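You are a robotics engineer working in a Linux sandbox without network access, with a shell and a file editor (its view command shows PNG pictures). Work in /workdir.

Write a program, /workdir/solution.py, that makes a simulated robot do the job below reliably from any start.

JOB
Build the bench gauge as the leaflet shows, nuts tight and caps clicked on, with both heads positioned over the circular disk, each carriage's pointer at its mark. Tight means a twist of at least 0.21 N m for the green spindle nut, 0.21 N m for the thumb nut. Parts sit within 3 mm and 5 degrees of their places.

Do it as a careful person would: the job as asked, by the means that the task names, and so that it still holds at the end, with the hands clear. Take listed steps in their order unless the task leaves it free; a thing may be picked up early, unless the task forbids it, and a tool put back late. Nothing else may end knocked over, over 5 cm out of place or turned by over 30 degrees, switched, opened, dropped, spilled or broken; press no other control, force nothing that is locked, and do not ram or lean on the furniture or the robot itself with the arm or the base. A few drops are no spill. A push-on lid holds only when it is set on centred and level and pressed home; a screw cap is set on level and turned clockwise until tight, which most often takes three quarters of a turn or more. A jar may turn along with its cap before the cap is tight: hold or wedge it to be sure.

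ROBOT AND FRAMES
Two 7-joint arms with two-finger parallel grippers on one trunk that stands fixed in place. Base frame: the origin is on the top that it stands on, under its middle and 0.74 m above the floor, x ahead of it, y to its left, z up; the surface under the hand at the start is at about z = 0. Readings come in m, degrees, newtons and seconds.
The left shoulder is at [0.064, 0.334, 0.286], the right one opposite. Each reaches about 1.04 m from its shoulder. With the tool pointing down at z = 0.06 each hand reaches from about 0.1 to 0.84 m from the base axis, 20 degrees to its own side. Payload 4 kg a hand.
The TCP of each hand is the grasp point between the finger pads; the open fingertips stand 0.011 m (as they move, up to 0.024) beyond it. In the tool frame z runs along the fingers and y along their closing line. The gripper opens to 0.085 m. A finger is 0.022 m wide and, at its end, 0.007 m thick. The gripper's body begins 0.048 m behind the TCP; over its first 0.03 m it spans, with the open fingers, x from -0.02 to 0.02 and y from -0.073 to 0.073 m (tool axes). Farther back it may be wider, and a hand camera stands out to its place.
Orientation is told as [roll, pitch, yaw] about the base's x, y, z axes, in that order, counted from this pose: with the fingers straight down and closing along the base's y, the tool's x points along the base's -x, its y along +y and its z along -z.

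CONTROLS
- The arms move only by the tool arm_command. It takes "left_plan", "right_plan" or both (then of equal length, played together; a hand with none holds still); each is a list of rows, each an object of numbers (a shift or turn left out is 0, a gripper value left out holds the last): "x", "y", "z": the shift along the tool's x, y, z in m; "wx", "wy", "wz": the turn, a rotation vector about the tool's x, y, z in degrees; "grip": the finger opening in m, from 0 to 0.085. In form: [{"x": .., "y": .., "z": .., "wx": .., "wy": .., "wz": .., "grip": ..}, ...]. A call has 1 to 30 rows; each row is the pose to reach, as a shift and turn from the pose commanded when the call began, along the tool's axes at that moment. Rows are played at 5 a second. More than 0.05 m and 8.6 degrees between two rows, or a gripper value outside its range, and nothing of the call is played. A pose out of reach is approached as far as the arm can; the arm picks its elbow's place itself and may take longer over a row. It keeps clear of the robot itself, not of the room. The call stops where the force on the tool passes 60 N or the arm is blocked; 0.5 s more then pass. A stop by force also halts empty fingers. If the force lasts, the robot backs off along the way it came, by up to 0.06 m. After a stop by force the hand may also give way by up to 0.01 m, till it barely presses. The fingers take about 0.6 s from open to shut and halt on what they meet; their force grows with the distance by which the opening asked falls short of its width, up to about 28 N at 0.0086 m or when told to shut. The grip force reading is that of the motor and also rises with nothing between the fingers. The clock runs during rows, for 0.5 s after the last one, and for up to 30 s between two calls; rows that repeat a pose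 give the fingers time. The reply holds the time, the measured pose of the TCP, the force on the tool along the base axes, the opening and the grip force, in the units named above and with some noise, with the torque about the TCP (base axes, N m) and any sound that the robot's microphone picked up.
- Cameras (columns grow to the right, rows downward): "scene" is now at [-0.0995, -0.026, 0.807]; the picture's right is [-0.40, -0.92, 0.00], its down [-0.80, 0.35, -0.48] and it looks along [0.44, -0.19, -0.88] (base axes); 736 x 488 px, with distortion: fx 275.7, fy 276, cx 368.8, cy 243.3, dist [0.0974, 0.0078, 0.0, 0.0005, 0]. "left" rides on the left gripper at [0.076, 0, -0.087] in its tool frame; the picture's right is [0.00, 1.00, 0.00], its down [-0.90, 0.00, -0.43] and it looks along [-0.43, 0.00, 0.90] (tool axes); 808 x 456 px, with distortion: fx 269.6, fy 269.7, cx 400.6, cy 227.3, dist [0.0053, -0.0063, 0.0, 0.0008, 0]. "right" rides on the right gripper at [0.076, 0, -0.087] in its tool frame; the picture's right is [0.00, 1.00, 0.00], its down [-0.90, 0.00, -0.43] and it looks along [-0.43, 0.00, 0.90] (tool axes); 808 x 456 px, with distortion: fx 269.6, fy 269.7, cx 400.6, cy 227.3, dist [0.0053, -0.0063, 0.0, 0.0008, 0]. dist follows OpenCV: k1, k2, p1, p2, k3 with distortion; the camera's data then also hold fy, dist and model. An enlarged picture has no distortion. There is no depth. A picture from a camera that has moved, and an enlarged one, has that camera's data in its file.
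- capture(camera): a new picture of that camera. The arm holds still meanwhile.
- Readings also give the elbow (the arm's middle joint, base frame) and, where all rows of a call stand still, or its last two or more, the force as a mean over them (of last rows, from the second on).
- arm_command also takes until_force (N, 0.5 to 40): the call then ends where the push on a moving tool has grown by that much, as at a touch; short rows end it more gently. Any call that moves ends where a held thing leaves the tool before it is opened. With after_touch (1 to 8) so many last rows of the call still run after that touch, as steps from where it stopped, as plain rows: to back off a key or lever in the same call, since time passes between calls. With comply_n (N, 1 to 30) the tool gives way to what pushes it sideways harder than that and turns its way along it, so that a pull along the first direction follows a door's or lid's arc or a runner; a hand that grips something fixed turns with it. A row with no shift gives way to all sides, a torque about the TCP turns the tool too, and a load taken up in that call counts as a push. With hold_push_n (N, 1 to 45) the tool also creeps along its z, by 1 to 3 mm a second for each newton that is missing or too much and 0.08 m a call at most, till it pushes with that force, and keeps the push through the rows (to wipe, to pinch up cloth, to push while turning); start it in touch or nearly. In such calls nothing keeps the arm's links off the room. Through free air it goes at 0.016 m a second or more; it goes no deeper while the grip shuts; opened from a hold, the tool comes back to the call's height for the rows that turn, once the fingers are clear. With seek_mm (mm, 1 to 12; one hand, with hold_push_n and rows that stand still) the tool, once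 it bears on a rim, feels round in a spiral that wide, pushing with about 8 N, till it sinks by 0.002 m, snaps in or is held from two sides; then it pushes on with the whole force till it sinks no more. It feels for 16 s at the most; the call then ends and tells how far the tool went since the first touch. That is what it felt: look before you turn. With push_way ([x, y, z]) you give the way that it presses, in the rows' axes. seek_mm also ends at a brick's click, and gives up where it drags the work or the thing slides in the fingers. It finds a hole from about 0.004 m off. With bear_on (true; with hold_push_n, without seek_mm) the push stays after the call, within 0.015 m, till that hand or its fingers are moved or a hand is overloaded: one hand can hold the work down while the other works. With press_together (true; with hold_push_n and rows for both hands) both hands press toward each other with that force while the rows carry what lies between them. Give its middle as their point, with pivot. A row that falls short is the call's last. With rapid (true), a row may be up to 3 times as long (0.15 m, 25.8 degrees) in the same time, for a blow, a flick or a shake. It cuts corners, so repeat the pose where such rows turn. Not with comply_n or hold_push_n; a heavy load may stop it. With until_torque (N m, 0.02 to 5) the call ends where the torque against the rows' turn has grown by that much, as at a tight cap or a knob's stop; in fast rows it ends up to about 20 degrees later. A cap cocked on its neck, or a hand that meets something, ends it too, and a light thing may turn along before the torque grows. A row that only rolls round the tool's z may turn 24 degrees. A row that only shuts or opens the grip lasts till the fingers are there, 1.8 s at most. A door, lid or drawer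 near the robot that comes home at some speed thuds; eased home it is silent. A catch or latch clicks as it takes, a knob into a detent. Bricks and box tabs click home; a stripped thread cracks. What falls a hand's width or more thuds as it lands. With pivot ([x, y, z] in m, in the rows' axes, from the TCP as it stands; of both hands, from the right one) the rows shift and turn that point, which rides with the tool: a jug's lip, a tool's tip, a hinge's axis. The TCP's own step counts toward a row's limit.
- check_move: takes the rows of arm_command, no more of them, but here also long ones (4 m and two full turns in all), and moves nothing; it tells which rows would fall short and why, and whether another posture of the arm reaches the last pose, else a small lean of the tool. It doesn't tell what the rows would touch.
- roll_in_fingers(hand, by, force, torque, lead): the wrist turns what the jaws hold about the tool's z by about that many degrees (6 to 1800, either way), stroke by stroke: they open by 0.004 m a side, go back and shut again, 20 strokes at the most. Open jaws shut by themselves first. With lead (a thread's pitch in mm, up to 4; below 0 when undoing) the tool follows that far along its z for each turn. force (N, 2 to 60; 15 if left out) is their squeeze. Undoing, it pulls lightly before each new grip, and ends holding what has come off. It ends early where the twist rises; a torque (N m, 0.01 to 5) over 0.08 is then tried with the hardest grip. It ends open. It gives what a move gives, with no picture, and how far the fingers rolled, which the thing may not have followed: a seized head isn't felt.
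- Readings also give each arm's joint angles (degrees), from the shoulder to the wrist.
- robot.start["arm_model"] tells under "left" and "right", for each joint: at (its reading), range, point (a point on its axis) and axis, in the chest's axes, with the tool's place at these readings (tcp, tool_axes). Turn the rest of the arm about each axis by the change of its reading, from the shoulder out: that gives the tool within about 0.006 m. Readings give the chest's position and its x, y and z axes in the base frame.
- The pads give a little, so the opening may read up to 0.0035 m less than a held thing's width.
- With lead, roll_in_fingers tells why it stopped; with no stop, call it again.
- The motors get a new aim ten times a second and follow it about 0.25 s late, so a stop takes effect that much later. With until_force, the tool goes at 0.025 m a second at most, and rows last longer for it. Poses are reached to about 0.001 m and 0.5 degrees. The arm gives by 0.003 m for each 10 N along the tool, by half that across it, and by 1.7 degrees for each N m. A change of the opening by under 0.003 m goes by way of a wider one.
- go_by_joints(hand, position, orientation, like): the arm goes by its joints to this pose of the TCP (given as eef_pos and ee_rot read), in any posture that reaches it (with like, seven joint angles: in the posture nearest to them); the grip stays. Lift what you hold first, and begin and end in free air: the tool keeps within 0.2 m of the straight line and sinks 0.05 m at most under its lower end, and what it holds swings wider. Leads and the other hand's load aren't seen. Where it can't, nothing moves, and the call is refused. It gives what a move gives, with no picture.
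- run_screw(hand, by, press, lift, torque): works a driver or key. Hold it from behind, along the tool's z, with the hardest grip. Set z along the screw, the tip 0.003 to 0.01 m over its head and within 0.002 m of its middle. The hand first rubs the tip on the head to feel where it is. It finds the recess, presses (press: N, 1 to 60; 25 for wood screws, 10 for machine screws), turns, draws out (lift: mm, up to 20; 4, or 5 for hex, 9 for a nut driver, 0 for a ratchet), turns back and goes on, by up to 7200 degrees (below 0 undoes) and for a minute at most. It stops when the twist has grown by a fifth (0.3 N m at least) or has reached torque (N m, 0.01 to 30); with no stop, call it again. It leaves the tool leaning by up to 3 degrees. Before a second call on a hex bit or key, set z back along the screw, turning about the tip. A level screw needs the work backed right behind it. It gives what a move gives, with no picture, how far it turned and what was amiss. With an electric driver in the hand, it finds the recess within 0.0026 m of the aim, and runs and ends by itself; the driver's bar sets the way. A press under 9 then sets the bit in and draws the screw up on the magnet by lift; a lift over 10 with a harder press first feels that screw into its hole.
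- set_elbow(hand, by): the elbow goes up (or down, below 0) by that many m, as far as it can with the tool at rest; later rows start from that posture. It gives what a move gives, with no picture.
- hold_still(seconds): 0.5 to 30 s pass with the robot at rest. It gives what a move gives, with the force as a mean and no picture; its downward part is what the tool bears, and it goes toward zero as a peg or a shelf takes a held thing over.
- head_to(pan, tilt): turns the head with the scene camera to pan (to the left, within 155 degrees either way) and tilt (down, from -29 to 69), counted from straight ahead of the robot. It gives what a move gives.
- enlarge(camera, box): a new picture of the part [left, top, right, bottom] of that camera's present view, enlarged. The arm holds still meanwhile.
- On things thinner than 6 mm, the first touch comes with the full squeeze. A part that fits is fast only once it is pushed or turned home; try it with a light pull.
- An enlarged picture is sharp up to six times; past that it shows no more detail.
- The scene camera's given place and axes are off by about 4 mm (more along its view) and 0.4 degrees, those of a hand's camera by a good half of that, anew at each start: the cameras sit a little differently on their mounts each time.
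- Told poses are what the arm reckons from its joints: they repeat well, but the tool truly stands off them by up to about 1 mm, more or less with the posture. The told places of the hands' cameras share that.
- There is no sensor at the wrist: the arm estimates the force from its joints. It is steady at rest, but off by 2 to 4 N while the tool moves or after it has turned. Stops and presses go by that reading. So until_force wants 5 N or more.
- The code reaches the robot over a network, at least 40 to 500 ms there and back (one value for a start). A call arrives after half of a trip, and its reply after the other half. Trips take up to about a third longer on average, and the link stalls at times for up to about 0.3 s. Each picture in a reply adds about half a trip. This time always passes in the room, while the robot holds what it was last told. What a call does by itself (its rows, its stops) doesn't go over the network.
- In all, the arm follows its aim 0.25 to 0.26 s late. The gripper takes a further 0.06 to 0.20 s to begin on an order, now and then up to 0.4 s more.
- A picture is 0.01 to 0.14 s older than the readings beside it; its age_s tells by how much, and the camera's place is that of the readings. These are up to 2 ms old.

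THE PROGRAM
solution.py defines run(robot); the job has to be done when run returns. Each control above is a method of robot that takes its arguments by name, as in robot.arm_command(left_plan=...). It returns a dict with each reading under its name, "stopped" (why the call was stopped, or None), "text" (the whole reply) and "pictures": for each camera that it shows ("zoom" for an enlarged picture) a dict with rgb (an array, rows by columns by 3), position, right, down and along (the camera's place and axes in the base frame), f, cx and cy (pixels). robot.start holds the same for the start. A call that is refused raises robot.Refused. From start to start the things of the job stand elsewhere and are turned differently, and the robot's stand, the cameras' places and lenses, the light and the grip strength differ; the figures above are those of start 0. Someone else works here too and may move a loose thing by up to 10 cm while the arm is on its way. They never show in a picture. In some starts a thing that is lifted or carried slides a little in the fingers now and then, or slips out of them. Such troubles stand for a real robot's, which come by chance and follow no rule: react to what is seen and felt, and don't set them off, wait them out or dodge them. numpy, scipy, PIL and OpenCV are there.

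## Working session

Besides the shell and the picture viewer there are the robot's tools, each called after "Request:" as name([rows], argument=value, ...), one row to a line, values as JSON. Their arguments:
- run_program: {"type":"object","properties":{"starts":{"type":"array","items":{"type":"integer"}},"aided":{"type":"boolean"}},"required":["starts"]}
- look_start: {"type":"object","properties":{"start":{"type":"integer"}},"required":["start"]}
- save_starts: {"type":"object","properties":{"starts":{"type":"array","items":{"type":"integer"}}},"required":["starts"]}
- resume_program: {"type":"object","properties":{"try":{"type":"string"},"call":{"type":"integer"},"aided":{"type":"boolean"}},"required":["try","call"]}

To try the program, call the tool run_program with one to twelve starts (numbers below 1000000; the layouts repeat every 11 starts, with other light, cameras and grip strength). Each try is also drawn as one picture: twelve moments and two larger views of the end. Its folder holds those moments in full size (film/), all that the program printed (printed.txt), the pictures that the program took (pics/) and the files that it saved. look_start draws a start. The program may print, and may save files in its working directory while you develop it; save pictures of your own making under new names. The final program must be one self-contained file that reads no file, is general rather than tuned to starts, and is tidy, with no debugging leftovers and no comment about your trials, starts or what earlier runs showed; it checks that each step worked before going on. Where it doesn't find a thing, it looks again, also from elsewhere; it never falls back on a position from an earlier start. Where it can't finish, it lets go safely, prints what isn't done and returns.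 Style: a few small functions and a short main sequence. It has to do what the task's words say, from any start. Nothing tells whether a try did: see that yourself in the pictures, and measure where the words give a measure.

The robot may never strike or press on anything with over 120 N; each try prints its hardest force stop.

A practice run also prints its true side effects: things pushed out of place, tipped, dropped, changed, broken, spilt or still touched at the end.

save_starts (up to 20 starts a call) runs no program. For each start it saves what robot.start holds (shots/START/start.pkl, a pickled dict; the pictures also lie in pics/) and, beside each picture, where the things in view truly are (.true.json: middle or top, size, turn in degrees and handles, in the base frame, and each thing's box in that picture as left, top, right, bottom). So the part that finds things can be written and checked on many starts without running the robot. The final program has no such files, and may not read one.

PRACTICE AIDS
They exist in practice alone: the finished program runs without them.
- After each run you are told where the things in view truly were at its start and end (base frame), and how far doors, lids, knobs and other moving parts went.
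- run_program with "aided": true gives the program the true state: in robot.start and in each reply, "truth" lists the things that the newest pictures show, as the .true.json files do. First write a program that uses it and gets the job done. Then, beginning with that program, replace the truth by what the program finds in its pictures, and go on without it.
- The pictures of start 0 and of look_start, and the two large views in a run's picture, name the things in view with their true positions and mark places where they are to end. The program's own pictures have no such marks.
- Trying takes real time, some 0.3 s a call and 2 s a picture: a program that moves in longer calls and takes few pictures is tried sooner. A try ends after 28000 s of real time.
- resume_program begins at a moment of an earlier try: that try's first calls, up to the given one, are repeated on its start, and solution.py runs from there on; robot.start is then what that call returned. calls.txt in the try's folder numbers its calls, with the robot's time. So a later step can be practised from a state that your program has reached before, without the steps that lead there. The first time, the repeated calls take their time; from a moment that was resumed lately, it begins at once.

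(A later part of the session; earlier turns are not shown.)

```bash
cd /workdir && ls dev runs | head -60 && wc -l dev/*.py && cat mk.sh && cat dev/a_head.py dev/b_view.py
```

```text
dev:
a_head.py
b_view.py
c_parts.py
d_arm.py
dbg.py
e_ways.py
f_find.py
g_cell.py
h_hand.py
i_job.py
t_probe.py
t_survey.py

runs:
002_start1
003_start0
004_start0
005_start0
006_start0
007_start0
007_start1
007_start3
007_start6
007_start9
008_start0
009_start0
010_start0
011_start0
012_start0
013_start0
014_start1
014_start2
015_start2
016_start2
  181 dev/a_head.py
  151 dev/b_view.py
  120 dev/c_parts.py
  184 dev/d_arm.py
   36 dev/dbg.py
  111 dev/e_ways.py
  109 dev/f_find.py
  204 dev/g_cell.py
  308 dev/h_hand.py
  196 dev/i_job.py
   31 dev/t_probe.py
    8 dev/t_survey.py
 1639 total
#!/bin/bash
# mk.sh [extra files]: build solution.py
cd /workdir; cat dev/[a-k]_*.py "$@" > solution.py; python -m pyflakes solution.py 2>/dev/null | head; python -m py_compile solution.py && wc -l solution.py
"""Builds the bench gauge of the leaflet with two arms and their hand cameras."""
from dataclasses import dataclass, field
from functools import lru_cache
from itertools import product

import cv2
import numpy as np
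from scipy.ndimage import map_coordinates
from scipy.optimize import least_squares, minimize
from scipy.spatial.transform import Rotation

MM = 0.001
X, Y, UP = np.eye(3)
DOWN = np.diag([-1.0, 1.0, -1.0])       # tool axes with the fingers straight down
OPEN = 0.085


class Mishap(Exception):
    """Something went wrong that another try may put right."""


class Failed(Exception):
    """A step that could not be done."""


# ---------------------------------------------------------------- geometry

def vec(*values):
    return np.array(values, float)


def length(v):
    return float(np.linalg.norm(v))


def unit(v):
    return v / length(v)


def turn(axis, degrees):
    return Rotation.from_rotvec(np.radians(degrees) * np.asarray(axis, float)).as_matrix()


def swing_between(a, b):
    """The rotation vector, in degrees and in a's axes, that takes axes a to axes b."""
    return Rotation.from_matrix(a.T @ b).as_rotvec(degrees=True)


def angle_between(a, b):
    return float(np.degrees(np.arccos(np.clip(unit(a) @ unit(b), -1, 1))))


def heading(degrees):
    return vec(np.cos(np.radians(degrees)), np.sin(np.radians(degrees)), 0)


def bearing(v):
    return float(np.degrees(np.arctan2(v[1], v[0])))


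def wrap(angle, period=360.0):
    return (angle + period / 2) % period - period / 2


def apart(a, b):
    """Distance in plan view."""
    return float(np.hypot(a[0] - b[0], a[1] - b[1]))


def at_height(p, z):
    return vec(p[0], p[1], z)


@dataclass(eq=False)
class Pose:
    at: np.ndarray
    axes: np.ndarray = field(default_factory=lambda: np.eye(3))

    def __matmul__(self, other):
        return Pose(self.of(other.at), self.axes @ other.axes)

    def __add__(self, shift):
        return Pose(self.at + shift, self.axes)

    def of(self, points):
        return points @ self.axes.T + self.at

    def inverse(self):
        return Pose(-self.at @ self.axes, self.axes.T)

    def spun(self, degrees):
        return Pose(self.at, self.axes @ turn(UP, degrees))

    def backed(self, distance):
        return self + -distance * self.axes[:, 2]

    @property
    def tilt(self):
        return angle_between(self.axes[:, 2], UP)


def between(poses, step, swing):
    """Poses that lead from the first through the others, at most step and swing apart."""
    dense = []
    for a, b in zip(poses, poses[1:]):
        spin = swing_between(a.axes, b.axes)
        n = max(1, int(np.ceil(max(length(b.at - a.at) / step, length(spin) / swing))))
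        dense += [Pose(a.at + (b.at - a.at) * k / n, a.axes @ turn(spin, k / n)) for k in range(1, n + 1)]
    return dense


@dataclass(eq=False)
class Solid:
    """A box, or a drum round its z axis."""
    pose: Pose
    half: np.ndarray
    round: bool = False

    def skin(self, spacing):
        """Points all over its surface."""
        ticks = [np.linspace(-1, 1, int(np.ceil(2 * h / spacing)) + 1) for h in self.half]
        points = np.array(list(product(*ticks)))
        points = points[np.abs(points).max(1) > 0.999]
        if self.round:
            flat = points[:, :2]
            flat *= (np.abs(flat).max(1) / np.maximum(np.linalg.norm(flat, axis=1), 1e-9))[:, None]
        return self.pose.of(points * self.half)


def block(x0, x1, y0, y1, z0, z1):
    """A box between bounds given in mm."""
    low, high = vec(x0, y0, z0) * MM, vec(x1, y1, z1) * MM
    return Solid(Pose((low + high) / 2), np.abs(high - low) / 2)


def drum(radius, z0, z1, x=0.0, y=0.0):
    """An upright cylinder, given in mm."""
    return Solid(Pose(vec(x, y, (z0 + z1) / 2) * MM), vec(radius, radius, (z1 - z0) / 2) * MM, True)


def placed(solids, pose):
    return [Solid(pose @ s.pose, s.half, s.round) for s in solids]


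class Room:
    """A set of solids to measure distances to."""

    def __init__(self, solids):
        self.solids = list(solids)
        self.centres = np.array([s.pose.at for s in self.solids])[:, None]
        self.axes = np.array([s.pose.axes for s in self.solids])
        self.halves = np.array([s.half for s in self.solids])[:, None]
        self.round = np.array([s.round for s in self.solids])

    def __add__(self, solids):
        return Room(self.solids + solids)

    def distance(self, points):
        local = np.abs((points.reshape(-1, 3) - self.centres) @ self.axes)
        local[self.round, :, 0] = np.hypot(local[self.round, :, 0], local[self.round, :, 1])
        local[self.round, :, 1] = 0
        over = local - self.halves
        signed = np.sqrt((np.maximum(over, 0) ** 2).sum(-1)) + np.minimum(over.max(-1), 0)
        return signed.min(0).reshape(points.shape[:-1])

    def reach(self, starts, ends):
        """For each line from a start to its end, the share of it that runs free before it enters a solid."""
        origin = (starts - self.centres) @ self.axes
        way = (ends - starts) @ self.axes + 1e-12
        half = self.halves - 0.2 * MM
        near, far = (-np.sign(way) * half - origin) / way, (np.sign(way) * half - origin) / way
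        o, w, radius = origin[self.round, :, :2], way[self.round, :, :2], half[self.round, :, 0]
        closest = -(o * w).sum(-1) / (w * w).sum(-1)
        chord = (radius ** 2 - ((o + closest[..., None] * w) ** 2).sum(-1)) / (w * w).sum(-1)
        chord = np.where(chord > 0, np.sqrt(np.abs(chord)), -1)
        near[self.round, :, :2], far[self.round, :, :2] = (closest - chord)[..., None], (closest + chord)[..., None]
        enter, leave = near.max(-1), far.min(-1)
        return np.where((enter < leave) & (leave > 0), np.clip(enter, 0, 1), 1).min(0)

    def hides(self, points, eye):
        return self.reach(points + 0.002 * (eye - points), np.broadcast_to(eye, points.shape)) < 1


# ---------------------------------------------------------------- pictures

HUES = {"red": (357, 16, 0.40), "yellow": (43, 15, 0.45), "green": (145, 25, 0.5), "blue": (220, 13, 0.36)}


class View:
    """An enlarged picture with its camera, corrected by the mount error and arm bias that were calibrated."""

    def __init__(self, picture, fix=np.zeros(6), bias=np.zeros(3), hand=()):
        self.picture, self.rgb, self.hand = picture, picture["rgb"], list(hand)
        axes = np.array([picture["right"], picture["down"], picture["along"]], float).T
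        self.origin = np.array(picture["position"], float) + axes @ fix[:3] - bias
        self.axes = axes @ Rotation.from_rotvec(fix[3:]).as_matrix()
        self.f, self.middle = picture["f"], vec(picture["cx"], picture["cy"])
        self.cache = {}

    def pixel(self, points):
        local = (points - self.origin) @ self.axes
        return local[..., :2] / np.maximum(local[..., 2:], 1e-3) * self.f + self.middle

    def on_level(self, pixels, z):
        rays = np.insert((pixels - self.middle) / self.f, 2, 1, axis=-1) @ self.axes.T
        return self.origin + rays * (z - self.origin[2]) / np.minimum(rays[..., 2:], -1e-3)

    def shows(self, points, margin=2):
        uv = self.pixel(points)
        return np.all((uv >= margin) & (uv < np.array(self.rgb.shape[1::-1]) - margin), axis=-1)

    def grain(self, point):
        """The size of a pixel at a point."""
        return length(point - self.origin) / self.f

    def sample(self, image, points):
        return map_coordinates(image, self.pixel(points).T[::-1], output=float, order=1)

    def mask(self, colour):
        """Where the picture has a colour; "plain" is none of the strong ones, and not black."""
        if colour not in self.cache:
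            soft = cv2.GaussianBlur(self.rgb.astype(np.float32), (0, 0), 0.8)
            hue, saturation, value = cv2.split(cv2.cvtColor(soft, cv2.COLOR_RGB2HSV))
            if colour == "plain":
                mask = (saturation < 0.35) & (value > 0.55 * np.percentile(value, 80))
            elif colour == "dark":
                mask = value < 0.75 * np.percentile(value, 90)
            else:
                middle, spread, least = HUES[colour]
                mask = (np.abs(wrap(hue - middle)) < spread) & (saturation > least) & (value > 22)
            self.cache[colour] = mask.astype(np.uint8)
        return self.cache[colour]

    def blobs(self, colour):
        """The middle pixel and the area of each patch of a colour, the largest first."""
        _, _, stats, middles = cv2.connectedComponentsWithStats(self.mask(colour))
        return sorted(zip(middles[1:], stats[1:, cv2.CC_STAT_AREA]), key=lambda blob: -blob[1])

    def plan(self, centre, half, step):
        """The picture redrawn as a plan of the level through centre, and that plan's grid of points."""
        ticks = np.arange(-round(half / step), round(half / step) + 1) * step
        grid = centre + np.stack([*np.meshgrid(ticks, ticks), np.zeros((len(ticks),) * 2)], -1)
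        source = cv2.GaussianBlur(self.rgb, (0, 0), max(0.4 * step / self.grain(centre), 0.3))
        uv = self.pixel(grid).astype(np.float32)
        return cv2.remap(source, uv, None, cv2.INTER_LINEAR, borderMode=cv2.BORDER_REPLICATE), grid

    def edges(self, blur):
        if blur not in self.cache:
            self.cache[blur] = cv2.split(edge_field(self.rgb, blur))
        return self.cache[blur]


def edge_field(rgb, blur):
    """Edges as (cos, sin) of twice their normal's angle; near 1 long on any clear edge, whatever its contrast."""
    image = cv2.GaussianBlur(np.log(rgb.astype(np.float32) + 12), (0, 0), blur)
    gx, gy = (cv2.Sobel(image, cv2.CV_32F, *order, scale=blur / 8) for order in ((1, 0), (0, 1)))
    doubled = np.stack([(gx * gx - gy * gy).sum(-1), (2 * gx * gy).sum(-1)], -1)
    power = np.linalg.norm(doubled, axis=-1)
    nearby = cv2.dilate(power, np.ones((2 * round(1.2 * blur) + 1,) * 2, np.uint8))
    return doubled / (nearby + float(np.clip(6 * np.median(power), 1.5e-4, 1e-3)))[..., None]


def circle(radius, z, x=0.0, y=0.0):
    """An outline, given in mm: rows of a point and the direction of the edge there."""
    a = np.linspace(0, 2 * np.pi, int(np.clip(4 * radius, 20, 72)), endpoint=False)
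    return np.c_[(x + radius * np.cos(a)) * MM, (y + radius * np.sin(a)) * MM, 0 * a + z * MM,
                 -np.sin(a), np.cos(a), 0 * a]


def line(a, b):
    a, b = np.asarray(a, float), np.asarray(b, float)
    count = int(np.clip(length(b - a) / 1.6, 2, 24))
    return np.c_[np.linspace(a, b, count + 2)[1:-1] * MM, np.tile(unit(b - a), (count, 1))]


def polygon(corners, z):
    return np.vstack([line((*a, z), (*b, z)) for a, b in zip(corners, [*corners[1:], corners[0]])])


def moved(outline, pose):
    return np.c_[pose.of(outline[:, :3]), outline[:, 3:] @ pose.axes.T]


def agreement(view, outline, blur):
    """How well the picture has edges along an outline that run its way (-1 to 1)."""
    along = view.pixel(outline[:, :3] + 1e-4 * outline[:, 3:]) - view.pixel(outline[:, :3])
    twice = 2 * np.arctan2(along[:, 1], along[:, 0])
    cos, sin = (view.sample(image, outline[:, :3]) for image in view.edges(blur))
    return float(np.mean(-cos * np.cos(twice) - sin * np.sin(twice)))


def search(view, outlines, centre, half, count=1):
    """Slide outlines over the level through centre: the best matches, as (index of the outline, shift)."""
    flats = [[view.on_level(view.pixel(o[:, :3] + k * o[:, 3:]), centre[2]) - centre for k in (0, 1e-4)]
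             for o in outlines]
    extent = max(np.abs(points).max() for points, _ in flats)
    step = max(view.grain(centre), extent / 70, half / 250)
    size = int(extent / step) + 2
    image, grid = view.plan(centre, half + size * step, step)
    edges = edge_field(image, 1.0) * view.shows(grid)[..., None].astype(np.float32)
    scores = []
    for points, ahead in flats:
        twice = 2 * np.arctan2(*(ahead - points).T[1::-1])
        template = np.zeros((2 * size + 1, 2 * size + 1, 2), np.float32)
        np.add.at(template, tuple(np.round(points / step).astype(int).T[1::-1] + size),
                  -np.c_[np.cos(twice), np.sin(twice)] / len(points))
        scores.append(cv2.matchTemplate(edges, template, cv2.TM_CCORR))
    best, which, found = np.max(scores, 0), np.argmax(scores, 0), []
    for _ in range(count):
        row, col = np.unravel_index(best.argmax(), best.shape)
        found.append((which[row, col], grid[row + size, col + size] - centre))
        cv2.circle(best, (int(col), int(row)), max(size // 2, 3), -1.0, -1)
    return found


def refine(views, outlines, pose, moves, pivot, blurs=(2.6, 1.2)):
    """Shift and turn a pose by the given moves (rows of m and degrees) till its outlines lie best on the edges."""
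    def changed(x):
        shift, spin = np.split(x @ moves, 2)
        return Pose(pivot + shift, turn(spin, 1)) @ (pose + -pivot)

    def misfit(x, blur):
        now = changed(x)
        return -np.mean([agreement(view, moved(outline, now), blur) for view, outline in zip(views, outlines)])

    x = np.zeros(len(moves))
    for blur in blurs:
        simplex = x + np.vstack([0 * x, np.eye(len(x))]) * blur / 2
        result = minimize(misfit, x, (blur,), method="Nelder-Mead",
                          options=dict(initial_simplex=simplex, xatol=0.04, fatol=2e-3, maxfev=100 * len(x)))
        x = result.x
    return changed(x), -float(result.fun)
```

```bash
cd /workdir && cat dev/c_parts.py dev/d_arm.py
```

```text
# ---------------------------------------------------------------- the things of the job

@dataclass(eq=False)
class Kind:
    """What a thing looks like and how it is held, in its own frame: z along its axis, the origin at its foot."""
    name: str
    solids: list
    marks: list                     # edges that the solids do not have
    colour: str
    paint: np.ndarray               # an outline whose points have that colour
    count: int = 1
    width: float = 0.0              # between the fingers
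    tips: tuple = ()                # heights for the fingertips, the best first
    period: float = 0.0             # degrees after which it looks the same again; 0 if round
    spots: tuple = (0.0,)           # places along its x where it can be gripped
    straight: bool = False          # has to be held along its axis to be fitted
    rests_on: tuple = ()            # (tilt, height of the foot) for each way in which it can lie tipped over

    def __post_init__(self):
        self.skin = np.vstack([solid.skin(12 * MM) for solid in self.solids])
        self.height = self.skin[:, 2].max()
        self.middle = self.paint[:, 2].mean() * UP
        self.radius = np.hypot(*self.skin.T[:2]).max()

    def outline(self, eye):
        """Its edges, with those that a drum has only for an eye at that place in its frame."""
        rows = list(self.marks)
        for solid in self.solids:
            (x, y, z), (a, b, c) = solid.pose.at / MM, solid.half / MM
            if solid.round:
                rows += [circle(a, z - c, x, y), circle(a, z + c, x, y)]
                sight = eye / MM - (x, y, 0)
                if np.hypot(*sight[:2]) > 1.2 * a:
                    spread = np.degrees(np.arccos(a / np.hypot(*sight[:2])))
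                    flanks = [a * heading(bearing(sight) + side * spread) + (x, y, z) for side in (-1, 1)]
                    rows += [line(p - c * UP, p + c * UP) for p in flanks]
            else:
                corners = [(x - a, y - b), (x + a, y - b), (x + a, y + b), (x - a, y + b)]
                rows += [polygon(corners, z - c), polygon(corners, z + c)]
        return np.vstack(rows)


def washer(name, radius, height, bore, colour, **more):
    return Kind(name, [drum(radius, 0, height)], [circle(bore, height)], colour,
                circle((radius + bore) / 2, height), width=2 * radius * MM, **more)


def plug(name, radius, height, colour, **more):
    return Kind(name, [drum(radius, 0, height)], [], colour,
                np.vstack([circle(radius / 2, height), circle(radius, height / 2)]), width=2 * radius * MM,
                rests_on=((90, radius * MM), (180, height * MM)), **more)


def head(name, radius, shoulder, top, band, colour, **more):
    return Kind(name, [drum(7, 0, 6), drum(10.7, 6, shoulder), drum(radius, shoulder, top), drum(4.8, top, top + 10)],
                [circle(radius, z) for z in band], colour, circle(radius, np.mean(band)), width=2 * radius * MM, **more)


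PIN_BEARINGS, PIN_RADIUS = (0, 120, 240), 48.5
PINS = [PIN_RADIUS * heading(a)[:2] for a in PIN_BEARINGS]

RING = washer("spacer ring", 24, 10, 14.3, "yellow", tips=(2,), rests_on=((90, 0.024),))
TURNTABLE = Kind("turntable", [drum(62, 0, 10), drum(21.7, 10, 28), *(drum(3, 10, 19, *p) for p in PINS)],
                 [polygon([16 * heading(a)[:2] for a in PIN_BEARINGS], 28)], "plain", circle(35, 10),
                 width=0.0435, tips=(13,), period=120)
REST = plug("disk rest", 8, 18, "yellow", count=3, tips=(5, 9))
DISK = Kind("disk", [drum(60, 0, 4), drum(16, 4, 20)], [circle(4.7, 20), circle(54.3, 4), circle(52.2, 4)],
            "dark", circle(11, 20), width=0.032, tips=(8,))
COLLAR = washer("clamp collar", 16, 10, 4.7, "plain", tips=(2,), rests_on=((90, 0.016),))
GREEN_NUT = washer("green spindle nut", 16.3, 15, 4.7, "green", tips=(4,), straight=True, rests_on=((90, 0.0163),))
BRACKET = Kind("head bracket", [block(-58.5, 58.5, -18, 18, 0, 12)],
               [circle(11.5, 12, 40.8), circle(3.5, 12, -6.1), circle(4.6, 12, -34.7)], "plain", circle(8, 12, 12),
               count=2, width=0.036, tips=(2,), period=360, spots=(-0.01, 0.015, -0.035, 0.04))
THUMB_NUT = washer("thumb nut", 14.8, 15, 4.7, "yellow", count=2, tips=(4,), straight=True, rests_on=((90, 0.0148),))
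SENSOR_HEAD = head("sensor head", 22, 62, 88, (69.3, 76.2), "blue", tips=(67, 75, 80), rests_on=((78, 0.009),))
ARM_HEAD = head("arm head", 16, 62, 100, (68, 76.6), "red", tips=(75, 83, 67), rests_on=((85, 0.010),))
FILTER_CAP = plug("filter cap", 11, 22, "blue", tips=(6, 10), straight=True)
LAMP_CAP = plug("lamp cap", 11, 22, "red", tips=(6, 10), straight=True)
LOOSE = (RING, TURNTABLE, REST, DISK, COLLAR, GREEN_NUT, BRACKET, THUMB_NUT, SENSOR_HEAD, ARM_HEAD, FILTER_CAP, LAMP_CAP)

RACK = Kind("rack", [block(-62.5, 62.5, -26, 26, 0, 72)], [circle(12, 72, -34.6), circle(12, 72, 34.6)],
            "dark", circle(10, 72), period=180)

# The gauge's frame has its origin on the bench under the spindle, and x away from the bridge.
FLANGE = Kind("flange", [drum(27.3, 28, 40)], [], "plain", circle(22, 40))
STAND = [drum(13, 40, 77), drum(4, 77, 117.5),
         block(-124, 73, -190, 190, 0, 28), block(-116, -76, -175, 175, 101, 140), block(-157, -117, -180, 180, 141, 148.5),
         *(block(-120, -72, side * 140, side * 180, 0, 150) for side in (-1, 1)),
         *(block(-58, -34, side * 190, side * 212, 0, 7) for side in (-1, 1))]
RAIL = -0.076                           # the x of the carriages' studs
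SIDES = {"blue": 1, "red": -1}
CARRIAGES = {colour: Kind(colour + " carriage", [block(-35, 42.5, -24.7, 24.7, 145, 155), drum(4, 155, 175), drum(3, 155, 164, 29)],
                          [line((-35, side * 7.5, 152), (-57.5, 0, 152)) for side in (-1, 1)], colour, circle(17, 155),
                          width=0.05, tips=(147,), period=360) for colour in SIDES}
MARKS = {colour: Kind(colour + " mark", [drum(0.1, 149.2, 149.3, -70)], [polygon([(-78, -7.7), (-78, 7.7), (-58, 0)], 149.2)],
                      colour, circle(2, 149.3, -71)) for colour in SIDES}

BENCH = vec(-0.10, -0.84), vec(0.53, 0.42)          # corners of the area where things may lie
SURROUNDINGS = [block(-900, 900, -1500, 1500, -200, 0),                             # the bench
                drum(52, 0, 120), drum(20, 0, 900),                                 # the trunk
                drum(48, 0, 360, 60, 330), drum(48, 0, 360, 60, -330),              # the arms' feet
                block(-200, 40, -880, -420, 0, 280)]                                # the leaflet's easel


@dataclass(eq=False)
class Thing:
    kind: Kind
    pose: Pose
    score: float = 1.0
    fitted: bool = False

    @property
    def solids(self):
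        return placed(self.kind.solids, self.pose)

    @property
    def middle(self):
        return self.pose.of(self.kind.middle)


# ---------------------------------------------------------------- arms

CAMERA = Pose(vec(0.076, 0, -0.087), np.array([[0, 1, 0], [-0.9026, 0, -0.4305], [-0.4305, 0, 0.9026]]).T)
ROW_KEYS = ("x", "y", "z", "wx", "wy", "wz")
STRETCH = 0.255, 0.705                  # the least and the most from the shoulder to the wrist
WRIST = 0.31                            # from the TCP back to the wrist's middle


def tool(yaw, lean=0.0):
    """Tool axes: yaw about the vertical; lean tips the hand's back away from its camera."""
    return turn(UP, yaw) @ turn(Y, lean) @ DOWN


def tip_reach(opening):
    """How far the fingertips stand beyond the TCP at an opening."""
    return 0.0572 * np.sqrt(1 - ((opening / 2 - 0.005) / 0.0572) ** 2) - 0.0322


def finger_solids(opening):
    gap, tip = opening / 2 / MM, tip_reach(opening) / MM
    return [block(-half, half, side * (gap + inner), side * (gap + outer), back, front) for side in (-1, 1)
            for half, inner, outer, back, front in ((11, 0, 7, tip - 7, tip), (11, 0, 14, tip - 38, tip - 7),
                                                    (14, 5, 32, -48, tip - 38))]


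@lru_cache(maxsize=None)
def hand_points(opening):
    """Points on the fingers, and points on the rest of the hand, in the tool frame."""
    knee, knuckle = 35 + 460 * opening, 62 + 140 * opening
    body = [block(-20, 20, -knee, knee, -60, -48), block(-20, 20, -knuckle, knuckle, -95, -60), drum(40, -135, -80),
            drum(46, -350, -135), block(40, 100, -16, 16, -114, -78), block(0, 80, -46, 46, -158, -137),
            block(-54, 0, -25, 25, -118, -80)]
    return (np.vstack([s.skin(13 * MM) for s in finger_solids(opening)]),
            np.vstack([s.skin(24 * MM if s.round else 20 * MM) for s in body]))


class Chain:
    """The joints of one arm, to tell postures beforehand."""

    def __init__(self, model, chest):
        self.at, self.limits = np.array(model["at"]), np.array(model["range"]).T
        self.points, self.directions = np.array(model["point"]) + chest, np.array(model["axis"])
        self.tool = Pose(np.array(model["tcp"]) + chest, np.array(model["tool_axes"]).T)
        self.shoulder = self.points[1]

    def forward(self, angles):
        """The tool's pose, and each joint's place and direction."""
        spins = Rotation.from_rotvec(self.directions * np.radians(angles - self.at)[:, None]).as_matrix()
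        link, places, directions = Pose(np.zeros(3)), [], []
        for point, direction, spin in zip(self.points, self.directions, spins):
            places.append(link.of(point))
            directions.append(link.axes @ direction)
            link = link @ Pose(point - spin @ point, spin)
        return link @ self.tool, np.array(places), np.array(directions)

    def stretch(self, pose):
        return length(pose.backed(WRIST).at - self.shoulder)

    def posture(self, pose, margin=5.0):
        """Joint angles for a pose with the elbow up, or None if that brings a joint near its end."""
        if not STRETCH[0] < self.stretch(pose) < STRETCH[1]:
            return None
        angles = vec(self.directions[0, 2] * bearing(pose.backed(WRIST).at - self.shoulder), 25, 0, 95, 0, 60, 0)
        free = [0, 1, 3, 4, 5, 6]
        for _ in range(25):
            now, places, directions = self.forward(angles)
            error = np.r_[pose.at - now.at, 0.2 * Rotation.from_matrix(pose.axes @ now.axes.T).as_rotvec()]
            if length(error) < 0.5 * MM:
                angles = wrap(angles)
                inside = np.all((angles > self.limits[0] + margin) & (angles < self.limits[1] - margin))
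                return angles if inside and abs(angles[4]) < 100 else None
            jacobian = np.c_[np.cross(directions, now.at - places), 0.2 * directions][free].T
            step = np.degrees(np.linalg.solve(jacobian.T @ jacobian + 1e-5 * np.eye(6), jacobian.T @ error))
            angles[free] += step * min(1, 40 / np.abs(step).max())
        return None


class Arm:
    """One arm with its gripper and camera; keeps the newest readings."""

    def __init__(self, robot, side):
        self.robot, self.side, self.reply = robot, side, robot.start
        self.lens = robot.start["pictures"][side]
        self.chain = Chain(robot.start["arm_model"][side], np.array(robot.start["chest position"]))
        self.fix, self.bias = np.zeros(6), np.zeros(3)
        self.aim = self.pose                    # the commanded pose, which rows count from
        self.parked = False

    def call(self, control, **arguments):
        reply = getattr(self.robot, control)(**arguments)
        if self.side + "_eef_pos" in reply:
            self.reply = reply
        return reply

    def reading(self, name):
        return np.array(self.reply[f"{self.side}_{name}"], float)

    @property
    def pose(self):
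        return Pose(self.reading("eef_pos") - self.bias,
                    Rotation.from_euler("xyz", self.reading("ee_rot"), degrees=True).as_matrix() @ DOWN)

    @property
    def width(self):
        return float(self.reading("grip_width"))

    def play(self, rows, **options):
        return self.call("arm_command", **{self.side + "_plan": rows}, **options)

    def row(self, pose):
        shift, spin = self.aim.inverse().of(pose.at), swing_between(self.aim.axes, pose.axes)
        return dict(zip(ROW_KEYS, map(float, (*shift, *spin))))

    def reaim(self, goal=None):
        """Pull the reckoned aim toward the readings: a little after a free move to a goal, else all the way."""
        now = self.pose
        if goal is None or length(now.at - goal.at) > 3 * MM:
            self.aim = now
        else:
            self.aim = Pose(goal.at + 0.35 * (now.at - goal.at), goal.axes @ turn(swing_between(goal.axes, now.axes), 0.35))

    def follow(self, poses, step=0.045, swing=8.0, grip=None, **options):
        """Go through the poses; returns why the arm stopped short, or None."""
        dense = between([self.aim, *poses], step, swing)
        while dense:
            count = next((k for k, pose in enumerate(dense[:30])
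                          if length(swing_between(self.aim.axes, pose.axes)) > 100), 30)
            part, dense = dense[:count], dense[count:]
            rows = [self.row(pose) if grip is None else dict(self.row(pose), grip=float(grip)) for pose in part]
            reply = self.play(rows, **options)
            if reply["stopped"] or length(self.pose.at - part[-1].at) > 6 * MM:
                self.reaim()
                return reply["stopped"] or "it fell short"
            self.reaim(part[-1])
        return None

    def go(self, poses, **options):
        why = self.follow(poses, **options)
        if why:
            raise Mishap(f"the {self.side} arm stopped: {why}")

    def hurry(self, poses, grip=None):
        self.go([*poses, poses[-1]], step=0.09, swing=16.0, rapid=True, grip=grip)

    def settle(self, pose):
        """Take out what is left of the pose error."""
        for _ in range(4):
            if apart(self.pose.at, pose.at) < 0.45 * MM:
                break
            self.go([pose])

    def jump(self, pose):
        """Go by the joints, which also brings the elbow back up."""
        angles = Rotation.from_matrix(pose.axes @ DOWN).as_euler("xyz", degrees=True)
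        try:
            self.call("go_by_joints", hand=self.side, position=(pose.at + self.bias).tolist(),
                      orientation=angles.tolist(), like=self.chain.posture(pose).tolist())
        except self.robot.Refused as refusal:
            raise Mishap(f"the {self.side} arm has no way there: {refusal}")
        self.reaim(pose)
        if length(self.pose.at - pose.at) > 10 * MM:
            raise Mishap(f"the {self.side} arm did not arrive")

    def reaches(self, poses):
        """Whether the robot itself finds these poses in reach from here."""
        reply = self.call("check_move", **{self.side + "_plan": [self.row(pose) for pose in poses]})
        return "fall short" not in reply["text"]

    def grip(self, opening):
        self.play([{"grip": float(np.clip(opening, 0, OPEN))}])
        return self.width

    def look(self, point, span):
        """An enlarged picture, about span high, around a point."""
        local = (self.pose @ CAMERA).inverse().of(point)
        frame = np.array(self.lens["rgb"].shape[1::-1])
        half = np.clip(span / 2 * self.lens["f"] / local[2], frame[1] / 12, frame[1] / 2) * frame / frame[1]
        middle = np.clip(local[:2] / local[2] * self.lens["f"] + (self.lens["cx"], self.lens["cy"]), half, frame - half)
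        box = [int(v) for v in (*(middle - half), *(middle + half))]
        picture = self.call("enlarge", camera=self.side, box=box)["pictures"]["zoom"]
        palm = [block(-20, 20, -74, 74, -95, -48)]
        return View(picture, self.fix, self.bias, placed(finger_solids(min(self.width, OPEN)) + palm, self.pose))
```

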